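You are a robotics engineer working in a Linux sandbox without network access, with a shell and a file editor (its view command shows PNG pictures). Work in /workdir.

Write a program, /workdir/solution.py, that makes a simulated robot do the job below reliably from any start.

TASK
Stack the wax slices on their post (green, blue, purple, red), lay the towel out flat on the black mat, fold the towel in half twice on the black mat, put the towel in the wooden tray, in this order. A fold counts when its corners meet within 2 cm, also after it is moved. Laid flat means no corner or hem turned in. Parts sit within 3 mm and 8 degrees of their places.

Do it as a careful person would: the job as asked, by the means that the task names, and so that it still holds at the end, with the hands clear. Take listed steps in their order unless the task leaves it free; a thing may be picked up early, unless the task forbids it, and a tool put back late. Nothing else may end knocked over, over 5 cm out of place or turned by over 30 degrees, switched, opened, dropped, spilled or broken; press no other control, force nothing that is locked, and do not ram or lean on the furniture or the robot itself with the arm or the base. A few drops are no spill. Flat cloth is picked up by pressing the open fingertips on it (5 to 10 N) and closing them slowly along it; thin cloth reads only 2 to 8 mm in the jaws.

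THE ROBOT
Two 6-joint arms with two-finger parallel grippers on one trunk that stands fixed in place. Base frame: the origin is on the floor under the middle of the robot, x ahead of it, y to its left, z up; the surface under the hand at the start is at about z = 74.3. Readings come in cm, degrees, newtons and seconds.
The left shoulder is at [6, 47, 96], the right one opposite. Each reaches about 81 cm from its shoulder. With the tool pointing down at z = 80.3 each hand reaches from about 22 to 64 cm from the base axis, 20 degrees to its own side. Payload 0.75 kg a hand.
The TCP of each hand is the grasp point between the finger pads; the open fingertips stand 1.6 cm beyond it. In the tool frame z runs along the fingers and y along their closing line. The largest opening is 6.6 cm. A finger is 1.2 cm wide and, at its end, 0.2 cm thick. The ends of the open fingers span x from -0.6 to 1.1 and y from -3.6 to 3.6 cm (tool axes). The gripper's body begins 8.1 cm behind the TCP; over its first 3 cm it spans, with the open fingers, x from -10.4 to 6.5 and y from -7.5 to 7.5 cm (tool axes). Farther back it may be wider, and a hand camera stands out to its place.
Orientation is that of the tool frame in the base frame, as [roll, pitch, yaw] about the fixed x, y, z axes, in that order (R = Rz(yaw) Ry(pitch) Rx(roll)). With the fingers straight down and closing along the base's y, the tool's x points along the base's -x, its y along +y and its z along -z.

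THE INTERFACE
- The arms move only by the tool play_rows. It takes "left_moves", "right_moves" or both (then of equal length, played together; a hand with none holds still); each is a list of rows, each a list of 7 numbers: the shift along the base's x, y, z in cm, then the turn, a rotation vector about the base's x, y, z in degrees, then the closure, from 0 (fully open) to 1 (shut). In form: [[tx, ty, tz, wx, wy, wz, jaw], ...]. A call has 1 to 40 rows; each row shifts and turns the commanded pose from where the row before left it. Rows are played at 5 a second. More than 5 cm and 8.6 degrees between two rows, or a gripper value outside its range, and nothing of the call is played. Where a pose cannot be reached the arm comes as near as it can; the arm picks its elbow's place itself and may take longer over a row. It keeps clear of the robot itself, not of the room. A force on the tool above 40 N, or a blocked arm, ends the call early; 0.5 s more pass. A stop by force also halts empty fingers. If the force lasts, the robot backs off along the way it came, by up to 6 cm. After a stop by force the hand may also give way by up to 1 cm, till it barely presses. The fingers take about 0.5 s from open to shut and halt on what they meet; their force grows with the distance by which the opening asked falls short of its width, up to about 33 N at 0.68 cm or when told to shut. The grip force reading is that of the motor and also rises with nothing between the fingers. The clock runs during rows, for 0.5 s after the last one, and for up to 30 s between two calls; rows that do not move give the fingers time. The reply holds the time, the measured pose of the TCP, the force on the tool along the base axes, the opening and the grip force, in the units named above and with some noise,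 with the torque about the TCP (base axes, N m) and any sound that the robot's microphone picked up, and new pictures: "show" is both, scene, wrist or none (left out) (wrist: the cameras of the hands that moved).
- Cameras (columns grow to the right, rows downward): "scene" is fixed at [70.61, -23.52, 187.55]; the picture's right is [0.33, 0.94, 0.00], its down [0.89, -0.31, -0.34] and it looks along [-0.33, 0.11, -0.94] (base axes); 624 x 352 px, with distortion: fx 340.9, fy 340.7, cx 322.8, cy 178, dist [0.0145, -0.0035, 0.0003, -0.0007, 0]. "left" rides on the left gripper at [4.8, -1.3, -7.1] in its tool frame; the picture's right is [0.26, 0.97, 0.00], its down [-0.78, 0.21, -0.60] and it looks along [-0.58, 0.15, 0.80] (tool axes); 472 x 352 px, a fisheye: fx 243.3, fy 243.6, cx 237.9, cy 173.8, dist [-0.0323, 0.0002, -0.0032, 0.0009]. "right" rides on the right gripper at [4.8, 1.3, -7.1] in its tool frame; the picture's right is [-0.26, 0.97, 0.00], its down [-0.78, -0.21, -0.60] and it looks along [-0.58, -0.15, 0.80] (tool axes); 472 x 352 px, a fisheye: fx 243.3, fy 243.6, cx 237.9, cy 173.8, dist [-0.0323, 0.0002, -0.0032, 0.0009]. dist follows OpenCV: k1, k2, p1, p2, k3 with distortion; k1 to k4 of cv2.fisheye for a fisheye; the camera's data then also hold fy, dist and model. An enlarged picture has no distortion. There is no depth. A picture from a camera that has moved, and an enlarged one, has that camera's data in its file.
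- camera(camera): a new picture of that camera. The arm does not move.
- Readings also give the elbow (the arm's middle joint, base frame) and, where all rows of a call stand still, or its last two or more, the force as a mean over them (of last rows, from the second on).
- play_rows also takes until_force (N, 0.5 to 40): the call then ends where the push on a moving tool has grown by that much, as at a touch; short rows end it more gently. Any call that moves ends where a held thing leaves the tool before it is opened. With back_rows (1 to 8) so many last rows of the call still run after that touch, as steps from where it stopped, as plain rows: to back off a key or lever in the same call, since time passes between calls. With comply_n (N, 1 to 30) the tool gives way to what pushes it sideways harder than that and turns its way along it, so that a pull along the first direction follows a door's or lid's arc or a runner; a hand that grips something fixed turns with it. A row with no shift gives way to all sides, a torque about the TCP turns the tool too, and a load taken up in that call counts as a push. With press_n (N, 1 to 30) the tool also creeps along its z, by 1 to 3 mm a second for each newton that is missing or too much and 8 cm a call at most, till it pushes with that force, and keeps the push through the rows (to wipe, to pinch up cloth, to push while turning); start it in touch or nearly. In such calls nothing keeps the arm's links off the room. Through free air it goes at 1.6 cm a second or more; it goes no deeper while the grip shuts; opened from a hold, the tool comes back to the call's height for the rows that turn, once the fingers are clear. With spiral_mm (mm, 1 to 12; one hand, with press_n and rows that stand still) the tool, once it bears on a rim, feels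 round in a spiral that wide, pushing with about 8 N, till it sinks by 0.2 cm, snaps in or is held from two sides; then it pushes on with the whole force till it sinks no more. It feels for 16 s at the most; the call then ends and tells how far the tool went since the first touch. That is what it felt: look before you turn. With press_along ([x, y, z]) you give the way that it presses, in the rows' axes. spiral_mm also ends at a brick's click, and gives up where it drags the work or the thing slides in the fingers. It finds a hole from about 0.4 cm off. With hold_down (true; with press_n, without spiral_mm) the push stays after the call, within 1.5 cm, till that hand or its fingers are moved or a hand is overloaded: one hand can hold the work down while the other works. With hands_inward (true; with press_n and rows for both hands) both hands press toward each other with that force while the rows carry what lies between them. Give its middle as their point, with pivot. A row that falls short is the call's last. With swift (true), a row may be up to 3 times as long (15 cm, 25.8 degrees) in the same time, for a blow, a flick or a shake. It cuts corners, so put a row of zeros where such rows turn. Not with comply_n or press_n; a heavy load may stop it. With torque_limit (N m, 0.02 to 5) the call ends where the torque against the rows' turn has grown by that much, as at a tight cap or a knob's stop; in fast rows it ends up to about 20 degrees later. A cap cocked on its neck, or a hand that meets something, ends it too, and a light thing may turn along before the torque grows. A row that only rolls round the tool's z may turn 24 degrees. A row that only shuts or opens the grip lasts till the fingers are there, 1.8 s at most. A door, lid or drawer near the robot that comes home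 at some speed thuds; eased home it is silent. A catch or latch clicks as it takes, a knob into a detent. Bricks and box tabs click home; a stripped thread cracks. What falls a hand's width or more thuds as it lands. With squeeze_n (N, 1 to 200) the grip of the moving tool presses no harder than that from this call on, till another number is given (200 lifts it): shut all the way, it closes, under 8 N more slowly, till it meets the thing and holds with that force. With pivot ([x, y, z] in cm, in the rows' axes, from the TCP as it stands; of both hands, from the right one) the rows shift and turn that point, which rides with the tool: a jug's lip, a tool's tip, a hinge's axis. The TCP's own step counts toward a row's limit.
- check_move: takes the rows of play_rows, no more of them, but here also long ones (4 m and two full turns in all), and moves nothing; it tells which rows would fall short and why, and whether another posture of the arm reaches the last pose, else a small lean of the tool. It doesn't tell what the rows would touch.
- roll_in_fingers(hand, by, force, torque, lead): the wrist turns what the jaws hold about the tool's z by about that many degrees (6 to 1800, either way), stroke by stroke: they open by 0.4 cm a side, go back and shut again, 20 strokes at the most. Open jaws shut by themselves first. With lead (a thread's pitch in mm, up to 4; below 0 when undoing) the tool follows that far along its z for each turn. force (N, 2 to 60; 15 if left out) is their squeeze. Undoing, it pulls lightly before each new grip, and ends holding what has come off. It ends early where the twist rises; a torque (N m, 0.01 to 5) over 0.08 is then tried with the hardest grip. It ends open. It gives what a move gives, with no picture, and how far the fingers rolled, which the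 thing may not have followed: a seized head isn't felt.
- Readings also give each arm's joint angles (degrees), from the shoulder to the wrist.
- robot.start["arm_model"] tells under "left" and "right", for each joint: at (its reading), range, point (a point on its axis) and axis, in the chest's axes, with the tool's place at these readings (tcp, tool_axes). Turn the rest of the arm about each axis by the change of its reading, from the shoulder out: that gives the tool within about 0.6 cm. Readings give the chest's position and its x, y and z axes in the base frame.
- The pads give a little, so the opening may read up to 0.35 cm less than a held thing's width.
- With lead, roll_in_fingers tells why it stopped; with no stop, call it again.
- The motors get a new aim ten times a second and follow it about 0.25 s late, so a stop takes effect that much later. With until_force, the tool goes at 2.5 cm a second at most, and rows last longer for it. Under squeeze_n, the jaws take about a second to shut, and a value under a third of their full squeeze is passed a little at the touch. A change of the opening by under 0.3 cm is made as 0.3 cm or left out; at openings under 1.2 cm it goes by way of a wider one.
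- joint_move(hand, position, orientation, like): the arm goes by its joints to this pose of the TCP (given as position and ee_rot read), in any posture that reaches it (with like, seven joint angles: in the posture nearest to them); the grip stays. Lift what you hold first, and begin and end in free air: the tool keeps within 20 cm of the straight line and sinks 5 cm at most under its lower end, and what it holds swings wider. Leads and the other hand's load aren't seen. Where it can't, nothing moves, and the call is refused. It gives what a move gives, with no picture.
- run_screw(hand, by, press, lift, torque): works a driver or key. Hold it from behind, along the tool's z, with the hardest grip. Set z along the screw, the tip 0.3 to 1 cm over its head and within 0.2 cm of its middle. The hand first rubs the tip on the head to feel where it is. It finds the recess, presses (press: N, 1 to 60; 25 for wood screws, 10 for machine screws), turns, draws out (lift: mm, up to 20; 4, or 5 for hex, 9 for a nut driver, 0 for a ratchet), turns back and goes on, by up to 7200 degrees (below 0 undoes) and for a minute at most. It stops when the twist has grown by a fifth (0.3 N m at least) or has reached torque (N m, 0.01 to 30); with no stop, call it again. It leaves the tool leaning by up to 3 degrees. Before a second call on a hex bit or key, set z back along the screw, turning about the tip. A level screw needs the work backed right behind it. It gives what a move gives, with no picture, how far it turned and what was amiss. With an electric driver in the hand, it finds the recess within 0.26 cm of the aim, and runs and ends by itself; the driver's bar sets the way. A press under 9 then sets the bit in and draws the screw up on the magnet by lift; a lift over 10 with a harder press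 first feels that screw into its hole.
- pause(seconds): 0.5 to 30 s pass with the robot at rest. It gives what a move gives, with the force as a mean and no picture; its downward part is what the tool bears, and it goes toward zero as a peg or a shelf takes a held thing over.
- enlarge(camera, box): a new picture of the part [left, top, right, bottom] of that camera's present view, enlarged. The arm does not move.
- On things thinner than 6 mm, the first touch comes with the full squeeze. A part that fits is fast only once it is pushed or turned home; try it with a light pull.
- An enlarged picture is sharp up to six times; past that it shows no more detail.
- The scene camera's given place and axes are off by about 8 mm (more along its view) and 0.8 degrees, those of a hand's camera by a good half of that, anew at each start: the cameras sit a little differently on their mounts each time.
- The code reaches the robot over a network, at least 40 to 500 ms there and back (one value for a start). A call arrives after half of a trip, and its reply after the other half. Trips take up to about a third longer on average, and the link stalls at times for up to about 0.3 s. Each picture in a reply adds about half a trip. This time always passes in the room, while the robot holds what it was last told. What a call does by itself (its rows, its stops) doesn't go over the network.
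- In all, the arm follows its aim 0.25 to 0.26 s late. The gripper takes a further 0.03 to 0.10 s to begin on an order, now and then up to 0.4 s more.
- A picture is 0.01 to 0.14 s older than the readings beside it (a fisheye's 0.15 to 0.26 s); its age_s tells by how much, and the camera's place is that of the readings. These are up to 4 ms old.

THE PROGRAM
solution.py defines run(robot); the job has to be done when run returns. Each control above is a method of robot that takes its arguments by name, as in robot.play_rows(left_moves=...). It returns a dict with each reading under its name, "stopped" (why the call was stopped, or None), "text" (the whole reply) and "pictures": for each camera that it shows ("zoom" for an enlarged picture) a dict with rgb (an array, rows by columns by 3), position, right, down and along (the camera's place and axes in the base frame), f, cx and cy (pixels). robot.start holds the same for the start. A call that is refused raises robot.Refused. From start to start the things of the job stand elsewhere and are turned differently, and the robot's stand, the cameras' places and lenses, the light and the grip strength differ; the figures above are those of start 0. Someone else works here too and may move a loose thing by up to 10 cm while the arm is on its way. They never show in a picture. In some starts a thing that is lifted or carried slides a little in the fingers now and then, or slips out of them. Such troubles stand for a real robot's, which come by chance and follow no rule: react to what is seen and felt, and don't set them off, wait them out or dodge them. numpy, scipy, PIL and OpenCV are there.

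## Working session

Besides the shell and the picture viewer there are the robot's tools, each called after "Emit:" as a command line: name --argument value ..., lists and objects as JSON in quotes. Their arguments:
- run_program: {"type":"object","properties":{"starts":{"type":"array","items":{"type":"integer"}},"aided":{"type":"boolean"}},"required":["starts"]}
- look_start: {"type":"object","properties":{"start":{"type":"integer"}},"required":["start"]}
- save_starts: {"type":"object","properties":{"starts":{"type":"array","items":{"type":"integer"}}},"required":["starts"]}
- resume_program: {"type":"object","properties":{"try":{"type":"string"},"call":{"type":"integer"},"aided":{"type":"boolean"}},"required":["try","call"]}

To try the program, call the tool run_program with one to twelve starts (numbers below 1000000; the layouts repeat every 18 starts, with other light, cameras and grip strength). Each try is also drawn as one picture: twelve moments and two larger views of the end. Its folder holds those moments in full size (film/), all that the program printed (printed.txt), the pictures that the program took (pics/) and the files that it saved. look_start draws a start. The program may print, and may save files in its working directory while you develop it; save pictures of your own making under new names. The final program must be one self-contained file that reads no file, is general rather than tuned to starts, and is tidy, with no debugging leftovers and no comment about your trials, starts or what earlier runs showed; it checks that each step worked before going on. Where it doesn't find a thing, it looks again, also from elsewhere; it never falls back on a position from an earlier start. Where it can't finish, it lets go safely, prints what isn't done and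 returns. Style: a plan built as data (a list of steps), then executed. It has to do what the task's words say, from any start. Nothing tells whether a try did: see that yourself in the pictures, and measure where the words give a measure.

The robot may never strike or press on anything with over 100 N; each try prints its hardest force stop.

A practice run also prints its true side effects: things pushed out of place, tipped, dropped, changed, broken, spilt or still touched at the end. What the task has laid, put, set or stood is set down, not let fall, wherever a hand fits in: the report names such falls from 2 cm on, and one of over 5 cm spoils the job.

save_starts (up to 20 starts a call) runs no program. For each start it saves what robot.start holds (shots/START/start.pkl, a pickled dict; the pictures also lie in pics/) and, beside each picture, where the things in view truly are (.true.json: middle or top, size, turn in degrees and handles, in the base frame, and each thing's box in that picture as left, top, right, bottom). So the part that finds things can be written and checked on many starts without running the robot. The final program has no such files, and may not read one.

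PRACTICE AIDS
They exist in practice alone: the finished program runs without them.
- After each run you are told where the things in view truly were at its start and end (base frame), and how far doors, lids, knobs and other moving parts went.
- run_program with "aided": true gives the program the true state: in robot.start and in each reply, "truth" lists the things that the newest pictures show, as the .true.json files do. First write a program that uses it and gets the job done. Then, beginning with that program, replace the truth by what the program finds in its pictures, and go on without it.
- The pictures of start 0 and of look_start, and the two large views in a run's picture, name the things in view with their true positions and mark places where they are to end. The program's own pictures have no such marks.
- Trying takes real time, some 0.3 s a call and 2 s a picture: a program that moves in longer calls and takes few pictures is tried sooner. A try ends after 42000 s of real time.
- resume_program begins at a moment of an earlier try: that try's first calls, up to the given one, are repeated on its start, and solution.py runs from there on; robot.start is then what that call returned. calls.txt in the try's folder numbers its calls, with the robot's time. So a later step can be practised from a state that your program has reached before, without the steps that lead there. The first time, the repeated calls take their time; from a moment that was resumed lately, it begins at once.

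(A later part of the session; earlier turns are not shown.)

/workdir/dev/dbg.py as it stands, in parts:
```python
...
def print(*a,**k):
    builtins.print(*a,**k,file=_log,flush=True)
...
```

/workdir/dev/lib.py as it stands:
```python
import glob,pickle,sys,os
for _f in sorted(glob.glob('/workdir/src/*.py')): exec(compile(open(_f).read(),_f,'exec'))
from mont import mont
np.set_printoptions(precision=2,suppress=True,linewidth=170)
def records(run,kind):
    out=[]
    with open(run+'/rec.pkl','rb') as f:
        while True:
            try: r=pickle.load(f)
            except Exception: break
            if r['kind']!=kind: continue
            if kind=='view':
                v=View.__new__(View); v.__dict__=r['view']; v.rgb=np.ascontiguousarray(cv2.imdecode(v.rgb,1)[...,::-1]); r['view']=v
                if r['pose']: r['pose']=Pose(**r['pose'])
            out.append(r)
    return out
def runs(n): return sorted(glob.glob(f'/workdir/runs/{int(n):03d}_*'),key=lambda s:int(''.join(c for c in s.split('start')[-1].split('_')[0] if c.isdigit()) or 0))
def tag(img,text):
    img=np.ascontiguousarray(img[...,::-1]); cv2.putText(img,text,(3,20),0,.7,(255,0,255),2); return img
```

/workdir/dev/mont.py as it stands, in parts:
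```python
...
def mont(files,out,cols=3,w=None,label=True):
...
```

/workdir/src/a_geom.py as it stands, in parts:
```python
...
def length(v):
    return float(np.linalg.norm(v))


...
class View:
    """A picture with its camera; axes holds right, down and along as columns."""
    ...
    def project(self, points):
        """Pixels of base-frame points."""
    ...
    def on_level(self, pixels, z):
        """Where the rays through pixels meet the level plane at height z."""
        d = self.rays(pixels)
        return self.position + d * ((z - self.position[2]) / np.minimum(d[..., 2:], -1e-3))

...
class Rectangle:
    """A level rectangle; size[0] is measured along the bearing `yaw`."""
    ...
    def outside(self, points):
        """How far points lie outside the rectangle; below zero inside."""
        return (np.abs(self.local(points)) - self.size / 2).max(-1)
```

```bash
cd /workdir && grep -n -B3 -A10 "#85 " runs/013_start1/log.txt | cut -c1-220; sed -n 60,82p runs/013_start7/log.txt | cut -c1-250; sed -n 115,145p runs/013_start7/log.txt | cut -c1-330
```

```text
143-CORRECT right [ 44.26 -21.07] [ 44.24 -20.69]
144-  #83 t=166.1 rt=873 r n=4 at [ 44.22 -20.19  76.94] f=3 l=12 err [ 0.04 -0.34  0.12 -0.07 -0.08 -0.16] F [1.2 0.3 2.6] op 3.96 gf 0.1  
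145-  #84 t=167.3 rt=877 r n=3 at [ 44.1  -19.97  74.88] f=3 l=12 err [-0.08 -0.12  0.37 -0.05  0.14 -0.24] F [-5.7 -5.7 13.4] op 3.96 gf 0.3  
146:  #85 t=170.2 rt=899 r n=11 at [ 44.21 -18.78  74.86] f=3 l=12 err [ 0.16 -0.89  0.76 -0.1   0.11 -0.45] F [ -9.3 -10.3  12.9] op 0.66 gf 9.7 {'press_n': 8, 'press_along': [0, 0, -1], 'squeeze_n': 200} 
147-  #86 t=171.9 rt=914 r n=3 at [ 43.17 -18.31  77.5 ] f=4 l=11 err [-0.88 -0.42 -1.12 -0.82  1.62  0.51] F [-1.6 -1.1 -5. ] op 0.44 gf 27.1  
148-HOLD 0 right [-0.26  2.67] [-0.03  1.91] 0.44
149-  #87 view 29 right [[34.9, 15.5, 74.6], [35.7, 15.1, 75.3], [36.5, -18.4, 78.1], [36.6, -19.3, 77.9]] 0.5 79.5
150-DRAG 13
151-  #88 t=174.0 rt=931 r n=6 at [ 45.47 -28.61  80.37] f=4 l=12 err [ 0.65  0.96  0.57  0.94 -0.58 -0.28] F [ 7.3  3.2 -3.3] op 0.44 gf 27.0  
152-  #89 view 30 scene [[35.6, 4.8, 74.6], [36.8, 4.2, 75.3], [38.8, -28.5, 81.2], [38.9, -29.3, 80.9]] 0.48 82.2
153-  #90 t=178.5 rt=967 r n=18 at [43.74 -2.35 80.63] f=4 l=9 err [ 0.52  0.15  0.84  0.28 -1.2   0.52] F [ -9.  -11.5   0.8] op 0.44 gf 26.7  
154-  #91 view 31 right [[35.6, 4.7, 74.6], [36.8, 4.1, 75.3], [36.8, -1.2, 80.1], [36.7, -2.0, 80.7]] 0.28 84.1
155-TARGET [42.78  4.5 ] [42.82  3.87]
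156-  #92 t=180.6 rt=987 r n=6 at [43.13  1.58 76.6 ] f=3 l=16 err [ 0.26 -0.14 -0.   -0.37 -0.03 -0.34] F [ -8.  -14.    3.2] op 0.44 gf 26.9  
  #45 view 16 left [[31.9, 3.5, 74.9], [41.1, -14.9, 74.6], [46.6, -30.0, 80.9], [42.1, -5.0, 74.7]] 0.34 90.3
CORRECT left [31.88  3.84] [31.64  4.24]
  #46 t=84.1 rt=492 l n=4 at [31.42  3.25 76.62] f=1 l=5 err [-0.26 -0.09 -0.04  0.26 -0.05 -0.14] F [ 0.1 -1.6  1.8] op 4.0 gf 0.1  
  #47 t=85.1 rt=498 l n=2 at [31.64  3.3  74.77] f=1 l=5 err [-0.04 -0.03  0.43 -0.01 -0.07 -0.22] F [-0.5 -0.9 11.9] op 4.02 gf 0.6  
  #48 t=87.8 rt=520 l n=11 at [31.72  1.97 74.85] f=1 l=5 err [-0.    0.41  0.68 -0.09  0.37 -0.07] F [-6.3 11.1 12.3] op 0.3 gf 9.8 {'press_n': 8, 'press_along': [0, 0, -1], 'squeeze_n': 200} 
  #49 t=89.0 rt=528 l n=3 at [31.56  2.47 77.14] f=2 l=3 err [-0.17  0.91 -1.56  1.72  1.05  0.16] F [-0.1 -0.3 -3.8] op 0.27 gf 8.6  
HOLD 0 left [ 0.04 -2.92] [ 0.08 -2.27] 0.27
  #50 t=93.2 rt=552 l n=18 at [ 31.7    2.9  109.64] f=-81 l=19 err [ 0.49 -1.54  0.4   0.36  3.25 -1.61] F [  7.8 -10.9   5.7] op 0.27 gf 8.3  
  #50 t=93.2 rt=552 r n=18 at [ 31.29 -24.13 109.54] f=80 l=20 err [ 0.05  0.36  0.24  0.33 -0.19  0.21] F [5.7 4.6 3.8] op 0.46 gf 3.9  
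  #51 t=96.8 rt=573 l n=15 at [ 31.34   9.64 110.15] f=-81 l=20 err [ 0.12 -1.83  0.92 -0.63  3.4  -1.74] F [  5.8 -11.    4.7] op 0.27 gf 9.0 {'until_force': 6} 
  #51 t=96.8 rt=573 r n=15 at [ 31.14 -30.52 109.87] f=81 l=21 err [-0.08  1.01  0.56  1.2  -0.04  0.71] F [5.  7.  2.6] op 0.46 gf 4.3 {'until_force': 6} 
TAUT 40.15545084250738
  #52 t=101.8 rt=608 l n=22 at [53.55  7.68 78.04] f=-46 l=11 err [-0.39 -0.88  0.81 -1.34  2.19 -1.71] F [-12.5   8.8   1. ] op 0.27 gf 9.0  
  #52 t=101.8 rt=608 r n=22 at [ 52.78 -28.16  77.39] f=46 l=2 err [-1.17  0.36  0.09  0.09 -0.11  0.92] F [-8.7 -2.2  1.9] op 0.46 gf 4.6  
  #53 t=103.4 rt=621 l n=5 at [55.61  7.97 75.98] f=-44 l=22 err [ 0.16 -0.52  0.59 -0.42 -0.56  0.94] F [-6.   2.1  3. ] op 0.27 gf 9.2  
  #53 t=103.4 rt=621 r n=5 at [ 55.51 -28.17  75.6 ] f=44 l=29 err [ 0.09  0.33  0.2  -0.35  0.38 -0.54] F [-11.9  -2.2   5. ] op 0.49 gf 5.6  
  #54 t=106.0 rt=640 l n=10 at [55.25 10.04 83.65] f=-44 l=21 err [-0.05  0.1  -1.79  0.51  1.38  1.  ] F [ 1.  -0.2 -3.7] op 6.59 gf 0.1  
  #54 t=106.0 rt=640 r n=10 at [ 56.55 -30.11  84.32] f=44 l=30 err [ 0.17  0.11 -1.64 -0.33  1.97 -0.51] F [-0.7 -0.2 -4.6] op 6.59 gf 0.1  
  #55 t=109.4 rt=647 l n=14 at [ 29.75  60.49 100.63] f=32 l=0 err [ 0.73 -0.55  0.64  0.16 -0.07  1.07] F [-0.8 -1.3 -4. ] op 6.59 gf 0.0  
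  #55 t=109.4 rt=647 r n=14 at [ 30.29 -42.18 100.37] f=12 l=1 err [ 1.29 -0.17  0.39 -0.46 -0.63 -0.75] F [ 5.6 -0.1  2. ] op 6.59 gf 0.1  
  #56 view 17 scene [[57.8, 8.2, 75.2], [40.5, -12.7, 75.1], [47.7, -35.2, 74.3], [31.3, -12.5, 74.7]] 0.65 76.8
FLAT? [36.25 29.  ] 37.86681365966797 620.5136143116347 [(array([ 47.61, -34.7 ]), 0.58), (array([ 56.22, -29.15]), 0.01), (array([58.33,  8.56]), 0.0), (array([ 30.87, -11.9 ]), 0.75)]
  #57 t=116.9 rt=664 l n=33 at [56.01  9.06 83.15] f=-188 l=18 err [0.71 0.17 0.84 0.05 2.81 0.28] F [ 0.9 -0.4  2.9] op 4.0 gf 0.1  
  #72 t=152.1 rt=857 l n=27 at [30.45  8.4  83.75] f=-141 l=5 err [ 0.98  0.3   0.99 -1.07  1.46  0.85] F [ 0.5 -1.6  3.1] op 3.97 gf 0.0  
  #72 t=152.1 rt=857 r n=27 at [ 29.58 -28.43  83.61] f=-222 l=6 err [ 0.83 -0.45  0.77  1.11  0.43 -1.08] F [1.5 1.4 2.6] op 3.97 gf 0.0  
  #73 view 21 left [[57.4, 7.0, 75.1], [29.7, 7.5, 74.6], [29.1, -28.4, 75.0], [56.7, -27.6, 75.1]] 1.0 75.3
CORRECT left [29.38  8.23] [29.24  7.83]
  #74 view 22 right [[57.4, 7.0, 75.1], [29.7, 7.5, 74.6], [29.1, -28.4, 75.0], [56.7, -27.6, 75.1]] 1.0 75.3
CORRECT right [ 28.62 -28.2 ] [ 28.92 -28.12]
  #75 t=153.6 rt=862 l n=4 at [29.54  7.41 76.53] f=-143 l=5 err [-0.27  0.29 -0.13  0.29  0.24 -0.64] F [0.1 1.7 2.2] op 3.97 gf 0.0  
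  #75 t=153.6 rt=862 r n=4 at [ 29.62 -27.35  76.62] f=-221 l=5 err [ 0.11  0.08 -0.04  0.    0.    0.01] F [ 2.1 -0.5  3.6] op 3.97 gf 0.1  
  #76 t=154.6 rt=866 l n=2 at [29.7   7.37 74.75] f=-142 l=5 err [-0.12  0.26  0.39  0.28 -0.11 -0.1 ] F [-5.3  8.9 12.2] op 3.97 gf 0.3  
  #76 t=154.6 rt=866 r n=2 at [ 29.61 -27.53  74.72] f=-221 l=5 err [ 0.11 -0.1   0.37 -0.14 -0.29 -0.  ] F [-0.9 -2.2 17.2] op 4.0 gf 1.1  
  #77 t=157.4 rt=891 l n=11 at [30.65  6.05 74.82] f=-141 l=4 err [-0.31  0.33  0.63  0.7   0.17  0.59] F [-6.7 11.3 11.7] op 0.35 gf 8.7 {'press_n': 8, 'press_along': [0, 0, -1], 'squeeze_n': 200} 
  #77 t=157.4 rt=891 r n=11 at [ 30.25 -26.63  74.76] f=-221 l=4 err [-0.41 -0.6   0.57 -0.48  0.58  0.31] F [-7.4 -9.4 17. ] op 0.46 gf 6.2 {'press_n': 8, 'press_along': [0, 0, -1], 'squeeze_n': 200} 
  #78 t=158.5 rt=902 l n=3 at [30.58  6.27 77.59] f=-141 l=3 err [-0.37  0.56 -1.12  1.68  0.64  0.56] F [ 0.   0.3 -4.5] op 0.35 gf 8.9  
  #78 t=158.5 rt=902 r n=3 at [ 30.01 -26.64  78.42] f=-220 l=4 err [-0.66 -0.61 -0.26 -0.9   1.28  0.72] F [-0.3  0.7 -4.6] op 0.38 gf 4.1  
HOLD 0 left [ 1.69 -2.02] [ 1.41 -1.77] 0.35
HOLD 0 right [2.  2.1] [1.33 1.49] 0.38
  #79 t=161.9 rt=926 l n=14 at [ 31.71   3.71 109.6 ] f=-79 l=19 err [ 0.43 -1.23  0.21  1.79 -1.53  0.59] F [  6.5 -10.3   4.8] op 0.35 gf 7.9  
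  #79 t=161.9 rt=926 r n=14 at [ 31.93 -24.27 108.81] f=79 l=18 err [ 0.69  0.73 -0.46 -1.87  0.33 -0.85] F [ 0.3  0.8 -2.9] op 0.24 gf 33.4  
  #80 t=163.2 rt=934 l n=14 at [ 31.72   4.54 109.66] f=-79 l=19 err [ 0.43 -6.85  0.22  2.07 -1.09  0.29] F [-5.1  7.8 -5.8] op 0.35 gf 8.0 {'until_force': 6} ["stopped in row 4 (right hand): the force on the tool changed by as much as was asked; the commanded pose now lies on the row's line, as far along as the tool got"]
  #80 t=163.2 rt=934 r n=14 at [ 31.81 -24.95 109.33] f=79 l=19 err [ 0.66  6.78  0.11 -0.97 -0.68 -0.43] F [-4.4 -3.2 -3.6] op 0.24 gf 33.3 {'until_force': 6} ["stopped in row 4 (right hand): the force on the tool changed by as much as was asked; the commanded pose now lies on the row's line, as far along as the tool got"]
TAUT 29.491604993704875
  #81 t=168.2 rt=978 l n=22 at [53.16  4.33 77.46] f=-46 l=20 err [-0.78 -0.16  0.15  0.06 -0.47 -0.52] F [-0.2 -1.2  2.3] op 0.32 gf 7.4  
  #81 t=168.2 rt=978 r n=22 at [ 52.81 -24.35  77.14] f=46 l=1 err [-1.14  0.16 -0.14 -0.7   0.06  0.72] F [-9.7 -4.3  0.6] op 0.24 gf 32.8  
  #82 t=169.8 rt=992 l n=5 at [55.04  4.51 75.08] f=-32 l=27 err [-0.43 -0.01 -0.34  1.04  0.27 -0.06] F [-13.3   7.7   4.6] op 0.32 gf 7.3  
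  #82 t=169.8 rt=992 r n=5 at [ 55.52 -24.07  75.57] f=44 l=29 err [ 0.1   0.44  0.16 -0.29  0.58 -0.71] F [-15.9  -3.7   6.2] op 0.24 gf 32.8  
  #83 t=172.5 rt=1003 l n=10 at [54.84  6.63 83.25] f=-31 l=26 err [-0.18  0.28 -2.37  1.5   1.87  0.5 ] F [ 1.  -1.7 -4.1] op 6.59 gf 0.0  
  #83 t=172.5 rt=1003 r n=10 at [ 56.54 -25.99  84.35] f=43 l=30 err [ 0.17  0.22 -1.61 -0.5   2.11 -0.79] F [-1.4  0.5 -4.7] op 6.59 gf 0.1  
  #84 t=176.1 rt=1010 l n=15 at [ 29.27  60.68 100.14] f=32 l=0 err [ 0.26 -0.34  0.14  0.21  0.35  0.57] F [-3.4 -2.6 -3.2] op 6.59 gf 0.2  
  #84 t=176.1 rt=1010 r n=15 at [ 30.48 -42.02 100.37] f=12 l=1 err [ 1.48  0.    0.39 -0.4  -0.92 -0.66] F [5.8 0.8 2.2] op 6.59 gf 0.1  
  #85 view 23 scene [[29.1, 7.6, 74.8], [56.4, 4.8, 75.7], [57.8, -25.8, 74.6], [30.5, -28.3, 74.6]] 0.91 76.8
FLAT? [36.27 29.29] -87.87941980361938 890.9089487047818 [(array([ 30.07, -28.1 ]), 0.73), (array([ 58.04, -25.6 ]), 0.63), (array([56.31,  5.15]), 0.41), (array([28.71,  8.38]), 0.63)]
```

```bash
cd /workdir && for s in 0 1 2 4 6 8 9 11 13 16; do echo "== $s"; grep -E "^(OFFSETS|DRAG|TRAY)" runs/013_start$s/log.txt | cut -c1-120; done
```

```text
== 0
OFFSETS first_fold B-A [ 1.2 -0.8  0.4] C-D [0.1 1.3 0.1] D-A [  0.4 -36.    0.5] max 36.0
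DRAG 4
OFFSETS second_fold B-A [ 1.6 -0.5  0.2] C-D [ 0.4  1.1 -0.4] D-A [ 0.9 -1.9  1.2] max 2.1
TRAY [ 49.4  -45.38] [25.33 21.27] -7.682167053222656
TRAY [ 49.3 -45.7] [25.04 21.15] -7.80230712890625
OFFSETS put_in_tray B-A [ 1.9 -0.6  0.3] C-D [ 1.1  1.  -0.1] D-A [ 0.  -2.6  1. ] max 2.8
== 1
OFFSETS first_fold B-A [ 0.8 -0.3  0.7] C-D [0.1 1.3 0.6] D-A [  2.2 -36.    0. ] max 36.1
DRAG 13
OFFSETS second_fold B-A [ 1.2 -0.6  0.7] C-D [ 0.7  1.1 -0.6] D-A [ 0.2 -2.2  1.8] max 2.2
TRAY [ 48.04 -41.4 ] [25.22 21.47] -10.534980773925781
TRAY [ 48.   -41.75] [23.86 21.21] -10.440483093261719
OFFSETS put_in_tray B-A [ 1.2 -0.8  0.7] C-D [ 1.5  1.5 -0.4] D-A [-0.9 -3.1  1.6] max 3.2
== 2
OFFSETS first_fold B-A [ 1.9 -0.2  0.8] C-D [0.6 1.9 0.8] D-A [  1.4 -35.8   0. ] max 35.8
DRAG 7
OFFSETS second_fold B-A [2.  0.1 0.6] C-D [ 0.1  0.2 -0.8] D-A [ 1.2 -1.   2.3] max 2.0
TRAY [ 50.43 -45.83] [25.2  22.15] -5.805488586425781
TRAY [ 50.11 -46.51] [25.24 21.32] -5.855743408203125
OFFSETS put_in_tray B-A [2.6 0.5 0.4] C-D [ 1.9  0.3 -0.5] D-A [-0.6 -1.2  1.7] max 3.6
== 4
OFFSETS first_fold B-A [ 0.  -0.8  0.6] C-D [0.2 0.9 0.1] D-A [  2.  -35.8   0.6] max 35.9
DRAG 15
OFFSETS second_fold B-A [ 0.3 -0.8  0.6] C-D [ 0.6  1.5 -0.6] D-A [ 0.3 -2.4  1.8] max 2.4
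TRAY [ 48.33 -40.37] [25.19 21.23] 8.726508140563965
TRAY [ 47.53 -40.94] [24.79 20.9 ] 8.630072593688965
OFFSETS put_in_tray B-A [ 0.7 -0.5  0.6] C-D [ 1.2  2.2 -0.2] D-A [-0.3 -3.7  1.4] max 3.7
== 6
OFFSETS first_fold B-A [3.  0.1 0.7] C-D [0.5 1.9 0.8] D-A [ -0.2 -36.    0. ] max 36.2
DRAG 5
OFFSETS second_fold B-A [3.4 0.4 0.5] C-D [ 0.5 -0.4 -0.7] D-A [ 1.1 -1.2  1.3] max 3.4
TRAY [ 46.27 -43.42] [25.81 23.34] 5.145542621612549
TRAY [ 46.11 -43.18] [25.2  21.35] 4.63895845413208
OFFSETS put_in_tray B-A [3.6 0.5 0.6] C-D [ 1.   0.1 -0.6] D-A [ 0.9 -1.7  1.2] max 3.6
== 8
OFFSETS first_fold B-A [ 0.8 -0.6  1.2] C-D [-1.4  0.5  0.3] D-A [  2.1 -36.1   0.1] max 36.2
DRAG 10
OFFSETS second_fold B-A [ 0.6 -1.   0.9] C-D [-0.8  1.6 -0.8] D-A [ 1.9 -2.   1.9] max 2.8
TRAY [ 43.87 -38.25] [25.   21.25] 0.0
TRAY [ 44.4  -38.38] [23.46 21.  ] 0.0
OFFSETS put_in_tray B-A [ 0.8 -0.9  1.1] C-D [ 0.2  2.6 -0.8] D-A [ 1.7 -2.7  1.8] max 3.2
== 9
OFFSETS first_fold B-A [-1.3  0.4  0.1] C-D [-1.8  2.   1.5] D-A [ -0.6 -35.9  -0.4] max 36.3
DRAG 2
OFFSETS second_fold B-A [-1.2  0.7  0.1] C-D [-3.2 -0.7 -1.7] D-A [ 0.5 -1.2  2.7] max 3.3
TRAY [ 47.93 -50.  ] [24.92 21.14] -13.172775268554688
TRAY [ 47.31 -50.51] [24.39 21.06] -13.072761535644531
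OFFSETS put_in_tray B-A [-1.5  0.7  0. ] C-D [-2.6  1.  -0.5] D-A [-0.3 -2.5  2.6] max 3.4
== 11
OFFSETS first_fold B-A [ 0.9 -1.   0.4] C-D [0.1 1.4 0.6] D-A [ -1.5 -35.9  -0.3] max 35.9
DRAG 18
OFFSETS second_fold B-A [ 1.4 -0.6  0.4] C-D [ 0.7  1.1 -0.5] D-A [-0.2 -2.1  1.8] max 2.2
TRAY [ 57.19 -40.69] [25.31 21.46] 13.299274444580078
TRAY [ 62.94 -30.55] [54.67 28.24] 69.65483856201172
OFFSETS put_in_tray B-A [1.2 1.  0.5] C-D [-0.3  1.4 -1.6] D-A [ 1.2 -1.   3.5] max 2.0
== 13
OFFSETS first_fold B-A [ 1.  -0.7  0.6] C-D [0.1 0.7 0.6] D-A [  1.  -36.2   0. ] max 36.2
DRAG 11
OFFSETS second_fold B-A [ 1.2 -1.   0.6] C-D [ 0.7  1.3 -1. ] D-A [ 0.3 -2.4  2.3] max 2.4
TRAY [ 42.47 -40.11] [25.26 21.55] -25.277099609375
TRAY [ 42.35 -40.43] [25.07 21.15] -25.046661376953125
OFFSETS put_in_tray B-A [ 1.1 -1.2  0.6] C-D [ 1.5  1.1 -1. ] D-A [-1.5 -3.2  2.3] max 3.5
== 16
OFFSETS first_fold B-A [3.4 0.9 0.7] C-D [0.4 1.8 1.3] D-A [ -0.1 -35.9   0. ] max 37.0
```

```bash
cd /workdir && ls runs/002_start0/pics runs/003_start0/pics runs/004_start0/pics | head -90; cat dev/mont.py; cat dev/col.py | head -30
```

```text
runs/002_start0/pics:
000_left.json
000_left.png
000_right.json
000_right.png
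000_scene.json
000_scene.png
001_zoom.json
001_zoom.png
002_zoom.json
002_zoom.png
003_zoom.json
003_zoom.png
004_left.json
004_left.png
004_scene.json
004_scene.png
005_zoom.json
005_zoom.png
006_zoom.json
006_zoom.png

runs/003_start0/pics:
000_left.json
000_left.png
000_right.json
000_right.png
000_scene.json
000_scene.png
027_left.json
027_left.png
028_left.json
028_left.png
029_left.json
029_left.png
031_left.json
031_left.png
031_scene.json
031_scene.png
032_left.json
032_left.png
032_scene.json
032_scene.png
033_left.json
033_left.png
033_right.json
033_right.png
033_scene.json
033_scene.png
035_left.json
035_left.png
035_scene.json
035_scene.png
036_left.json
036_left.png
036_scene.json
036_scene.png
037_zoom.json
037_zoom.png

runs/004_start0/pics:
000_left.json
000_left.png
000_right.json
000_right.png
000_scene.json
000_scene.png
001_left.json
001_left.png
001_right.json
001_right.png
002_left.json
002_left.png
004_left.json
004_left.png
006_left.json
006_left.png
006_scene.json
006_scene.png
007_left.json
007_left.png
007_right.json
007_right.png
007_scene.json
007_scene.png
008_left.json
008_left.png
008_scene.json
008_scene.png
009_zoom.json
import sys,cv2,numpy as np,glob,os
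def mont(files,out,cols=3,w=None,label=True):
    ims=[cv2.imread(f) if isinstance(f,str) else f for f in files]
    if w: ims=[cv2.resize(i,(w,int(i.shape[0]*w/i.shape[1])),interpolation=cv2.INTER_AREA) for i in ims]
    H=max(i.shape[0] for i in ims);W=max(i.shape[1] for i in ims)
    rows=(len(ims)+cols-1)//cols
    m=np.zeros((rows*H,min(cols,len(ims))*W,3),np.uint8)
    for k,i in enumerate(ims):
        i=i.copy()
        if label and isinstance(files[k],str): cv2.putText(i,os.path.basename(files[k])[:-4],(3,13),0,.45,(255,0,255),1)
        m[k//cols*H:k//cols*H+i.shape[0],k%cols*W:k%cols*W+i.shape[1]]=i
    cv2.imwrite(out,m)
if __name__=='__main__':
    mont(sys.argv[3:],'/workdir/dev/m.png',int(sys.argv[1]),int(sys.argv[2]) or None)
from lib import *
import json
for n in range(18):
    st=pickle.load(open(f'/workdir/shots/{n}/start.pkl','rb')); v=View(st['pictures']['scene']); T={o['name']:o for o in json.load(open(f'/workdir/shots/{n}/pics/000_scene.true.json'))['things']}
    if n==0: print(json.dumps(T)[:1800])
    out=[]
    for k,r in (('towel',6),('wooden tray',7),('black mat',0)):
        c=np.array(T[k].get('centre') or T[k].get('top'))
        if r==0: c=c+[25,0,0]; r=1.5
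        p=sample(cv2.GaussianBlur(v.rgb.astype(np.float32),(0,0),.7),v.project([[c+[a,b,0] for a in np.linspace(-r,r,20)] for b in np.linspace(-r,r,20)])).reshape(-1,3); p=p[p[:,0]>60]
        if len(p): out.append(f"{np.median(p,0).astype(int)} {np.percentile((p[:,1]-p[:,2])/p[:,0],[5,50,95])}")
    print(n,T['black mat']['top'][:2],*out)
```

```bash
cd /workdir && python3 dev/mont.py 2 0 runs/002_start0/pics/00{1,5,6}_zoom.png runs/002_start0/pics/004_left.png; cat runs/002_start0/pics/005_zoom.json
```

```text
{"position": [23.55, 24.07, 100.23], "right": [-0.2488, 0.9685, 0.0082], "down": [0.7813, 0.1957, 0.5928], "along": [0.5725, 0.154, -0.8053], "f": 393.7, "cx": 230.7, "cy": 287.0, "age_s": 0.18}
```

View /workdir/dev/m.png

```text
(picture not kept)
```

```bash
cd /workdir/dev && cat > t_post.py <<'EOF'
from lib import *
import json
def load(p):
    d=json.load(open(p+'.json')); d['rgb']=cv2.imread(p+'.png')[...,::-1]; return View(d)
v=load('/workdir/runs/002_start0/pics/006_zoom')
print(v.position,v.focal,v.centre)
im=v.rgb[110:430,80:380]; im=np.uint8(255*(im/255.)**.6)
F=[cv2.resize(im[...,::-1],None,fx=2.4,fy=2.4,interpolation=cv2.INTER_CUBIC)]
# oblique wrist views of the post from the cloth runs
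c=[]
for r in runs(13)[:8]:
    for x in records(r,'view'):
        if not x['arm']: continue
        p=np.array(x['truth']['stepped ring post']['centre']); w=x['view']; px=w.project(p); d=length(p-w.position)
        if 60<px[0]<410 and 50<px[1]<300 and d<27: c.append((d,r,x['n'],px,w.rgb))
c.sort(key=lambda t:t[0]); G=[]
for d,r,n,px,rgb in c[:6]:
    print(d,r,n); x,y=px.astype(int); G.append(cv2.resize(rgb[y-50:y+50,x-60:x+60,::-1],None,fx=2.5,fy=2.5,interpolation=cv2.INTER_CUBIC))
if G: mont(G,'/workdir/dev/m0.png',2); F.append(cv2.imread('/workdir/dev/m0.png'))
mont(F,'/workdir/dev/m.png',2)
for n in range(18):
    T=json.load(open(f'/workdir/shots/{n}/pics/000_scene.true.json'))['things']
    g=lambda k:[np.array(o.get('centre') or o['top'])[:2] for o in T if k in o['name']]
    tub=[o for o in T if 'tub' in o['name']][0]; tr=Rectangle(tub['centre'],(21,21),tub['yaw']); P=g('post')
    print(n,'mat',g('mat')[0],'post',P,'tub d %.1f'%tr.outside(P[0]) if P else '','rings',[(tuple(map(float,q)),round(length(q-P[0]),1) if P else 0,round(float(tr.outside(q)),1)) for q in g('slice')])
EOF
python3 t_post.py
```

```text
[ 23.54  24.07 100.24] [728.6 728.6] [351.  714.4]
24.88004304838217 /workdir/runs/013_start3 16
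0 mat [48.5 -5. ] post [array([26.9, 22.3])] tub d 18.0 rings [((36.7, 22.1), 9.8, 8.3), ((36.1, 31.9), 13.3, 10.8), ((40.1, 39.3), 21.5, 8.2), ((28.0, 38.2), 15.9, 19.9)]Traceback (most recent call last):
  File "/workdir/dev/t_post.py", line 24, in <module>
    tub=[o for o in T if 'tub' in o['name']][0]; tr=Rectangle(tub['centre'],(21,21),tub['yaw']); P=g('post')
        ~~~~~~~~~~~~~~~~~~~~~~~~~~~~~~~~~~~~^^^
IndexError: list index out of range
```

View /workdir/dev/m.png

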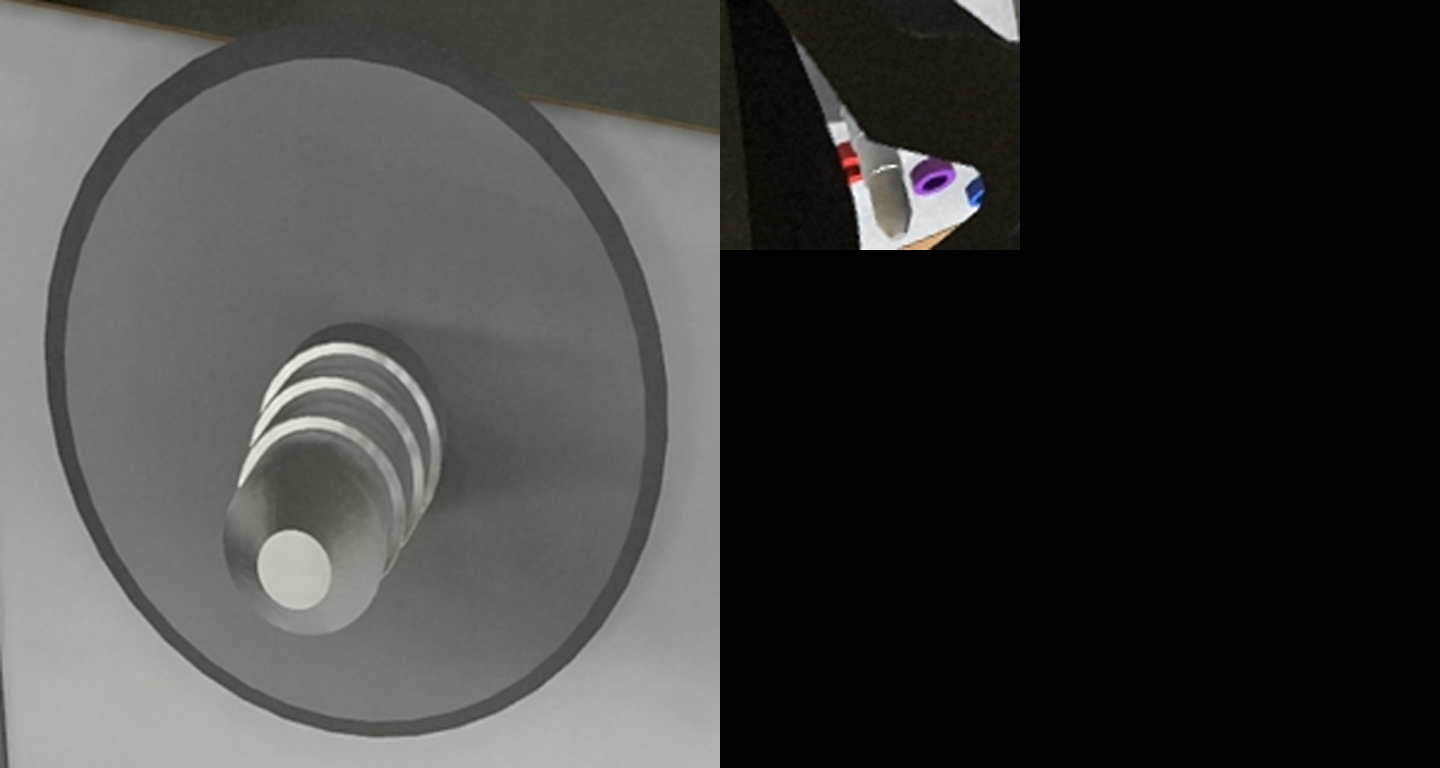

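```bash
cd /workdir/dev && cat > t_post.py <<'EOF'
from lib import *
import json
def load(p):
    d=json.load(open(p+'.json')); d['rgb']=cv2.imread(p+'.png')[...,::-1]; return View(d)
v=load('/workdir/runs/002_start0/pics/006_zoom')
P=lambda L:(np.array(L,float)+.5)/2.4-.5+[80,110]
def circ(L,z):
    q=v.on_level(P(L),z)[:,:2]; f=least_squares(lambda x:np.linalg.norm(q-x[:2],axis=1)-x[2],[*q.mean(0),1]); return f.x
print('tip',circ([(257,567),(331,572),(292,530),(297,610)],83.5))
for z in (74.6,74.8,75,75.2): print('top',z,circ([(65,350),(647,420),(335,58),(385,722),(150,150),(560,190)],z),'outer',circ([(46,350),(667,420),(335,27),(385,737)],z))
for name,L in dict(cone=[(223,535),(315,635),(381,570),(255,610)],s3=[(318,416),(406,515),(238,480),(375,445)],s2=[(325,377),(426,490),(250,440),(395,415)],s1=[(336,342),(440,455),(260,405),(410,382)],b=[(350,322),(446,430),(300,340),(415,355)]).items():
    print(name,*[(z,circ(L,z)) for z in dict(cone=(82,82.5),s3=(79,79.5,80),s2=(77.5,78,78.5),s1=(76,76.5,77),b=(74.8,75.2))[name]])
for n in range(18):
    T={}
    for c in ('scene','left','right'):
        for o in json.load(open(f'/workdir/shots/{n}/pics/000_{c}.true.json'))['things']: T[o['name'],str(o.get('centre'))]=o
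    T=list(T.values())
    g=lambda k:[np.array(o.get('centre') or o['top'])[:2] for o in T if k in o['name']]
    tub=[o for o in T if not any(k in o['name'] for k in ('mat','tray','post','slice','towel'))]; Q=g('post')
    tr=Rectangle(tub[0]['centre'],(21,21),tub[0]['yaw']) if tub else Rectangle((999,999),(1,1),0)
    print(n,[o['name'] for o in tub],'mat',g('mat')[0],'post',*Q,'tub d %.1f'%tr.outside(Q[0]) if Q else '','rings',*[f"{q}p{length(q-Q[0]):.0f}t{tr.outside(q):.0f}" for q in g('slice') if Q])
EOF
python3 t_post.py
```

```text
tip [27.02 21.92  0.32]
top 74.6 [26.99 21.35  3.61] outer [26.92 21.35  3.87]
top 74.8 [26.97 21.38  3.58] outer [26.89 21.37  3.84]
top 75 [26.94 21.4   3.55] outer [26.87 21.39  3.81]
top 75.2 [26.91 21.42  3.53] outer [26.84 21.41  3.78]
cone (82, array([27.13, 21.78,  0.74])) (82.5, array([27.03, 21.84,  0.72]))
s3 (79, array([27.33, 21.55,  0.91])) (79.5, array([27.24, 21.61,  0.89])) (80, array([27.15, 21.67,  0.87]))
s2 (77.5, array([27.25, 21.49,  1.02])) (78, array([27.16, 21.54,  1.  ])) (78.5, array([27.08, 21.6 ,  0.98]))
s1 (76, array([27.12, 21.4 ,  1.11])) (76.5, array([27.05, 21.46,  1.09])) (77, array([26.97, 21.51,  1.06]))
b (74.8, array([27.01, 21.35,  1.12])) (75.2, array([26.95, 21.39,  1.1 ]))
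0 ['washing tub'] mat [48.5 -5. ] post [26.9 22.3] tub d 18.0 rings [36.7 22.1]p10t8 [36.1 31.9]p13t11 [40.1 39.3]p22t8 [28.  38.2]p16t20
1 [] mat [53.5  0. ] post [40.6 28.2] tub d 970.3 rings [38.7 52.4]p24t960 [34.  38.8]p12t964 [35.9 46.5]p19t963 [42.6 42. ]p14t957
2 [] mat [53.5 -5. ] post [38.9 26.3] tub d 972.2 rings [45.3 42.4]p17t956 [39.1 48.8]p23t959 [30.4 25.7]p9t973 [39.8 34.8]p9t964
3 ['washing tub'] mat [ 48.5 -10. ] post [32.  20.3] tub d 11.8 rings [38.8 35. ]p16t7 [27.4 40.8]p21t19 [30.6 34.8]p15t15 [34.6 29. ]p9t10
4 ['washing tub'] mat [53.5  0. ] post [40.  40.4] tub d 11.5 rings [43.8 26.2]p15t6 [38.8 30.9]p10t10 [45.  51.4]p12t10 [36.3 51.6]p12t18
5 ['washing tub'] mat [53.5 -5. ] post [41.  26.3] tub d 10.7 rings [41.2 39.4]p13t9 [35.3 46.8]p21t14 [32.5 24.1]p9t19 [34.5 34.7]p11t16
6 ['washing tub'] mat [48.5 -5. ] post [34.8 27.1] tub d 9.9 rings [38.7 43.4]p17t5 [30.4 45.9]p19t14 [38.3 37.3]p11t6 [26.5 22.1]p10t18
7 ['washing tub', 'red tape gun'] mat [ 48.5 -10. ] post [28.7 19. ] tub d 15.5 rings [34.4 41.5]p23t13 [37.3 30.6]p14t9 [31.5 33.7]p15t15 [39.8 22. ]p11t5
8 ['washing tub'] mat [48.5  0. ] post [34.1 28.8] tub d 10.6 rings [28.9 42.5]p15t14 [38.4 51.4]p23t6 [34.7 40.7]p12t9 [30.6 50.2]p22t11
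9 ['washing tub'] mat [ 48.5 -10. ] post [30.8 18.9] tub d 12.4 rings [38.1 30.1]p13t7 [30.9 28.8]p10t14 [34.5 39.4]p21t12 [27.7 34.8]p16t18
10 ['washing tub'] mat [ 48.5 -10. ] post [29.3 25.4] tub d 12.8 rings [38.6 33.2]p12t7 [34.9 17.5]p10t8 [29.  41.6]p16t18 [29.2 33.3]p8t15
11 [] mat [58.5  0. ] post [45.  28.4] tub d 970.1 rings [49.3 47.6]p20t951 [41.1 38.4]p11t960 [38.9 48.8]p21t960 [46.8 40.9]p13t958
12 ['washing tub'] mat [48.5  0. ] post [36.3 28. ] tub d 11.7 rings [27.2 33. ]p10t20 [35.  47.9]p20t12 [39.7 42.5]p15t7 [32.7 37.5]p10t15
13 ['washing tub'] mat [48.5  0. ] post [32.4 34.6] tub d 13.9 rings [27.8 25.7]p10t15 [40.7 46. ]p14t11 [41.9 52.5]p20t13 [26.1 51.6]p18t27
14 ['washing tub'] mat [48.5  0. ] post [30.1 27.7] tub d 22.8 rings [36.7 51. ]p24t11 [32.5 42.2]p15t17 [28.  36.3]p9t23 [40.9 40.5]p17t10
15 ['washing tub'] mat [48.5  0. ] post [35.2 34.8] tub d 13.1 rings [43.6 48.1]p16t6 [26.7 52.5]p20t23 [36.7 44.1]p9t13 [33.7 52.2]p17t16
16 ['washing tub'] mat [ 48.5 -15. ] post [35.2 14.2] tub d 17.2 rings [30.7 31.7]p18t21 [37.5 30.2]p16t14 [36.8 23.6]p10t15 [29.4 23. ]p11t23
17 ['washing tub', 'red tape gun'] mat [ 48.5 -10. ] post [32.5 19.4] tub d 18.5 rings [38.5 30.2]p12t11 [29.6 42.2]p23t19 [32.3 26.9]p8t18 [31.4 33.5]p14t18
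```

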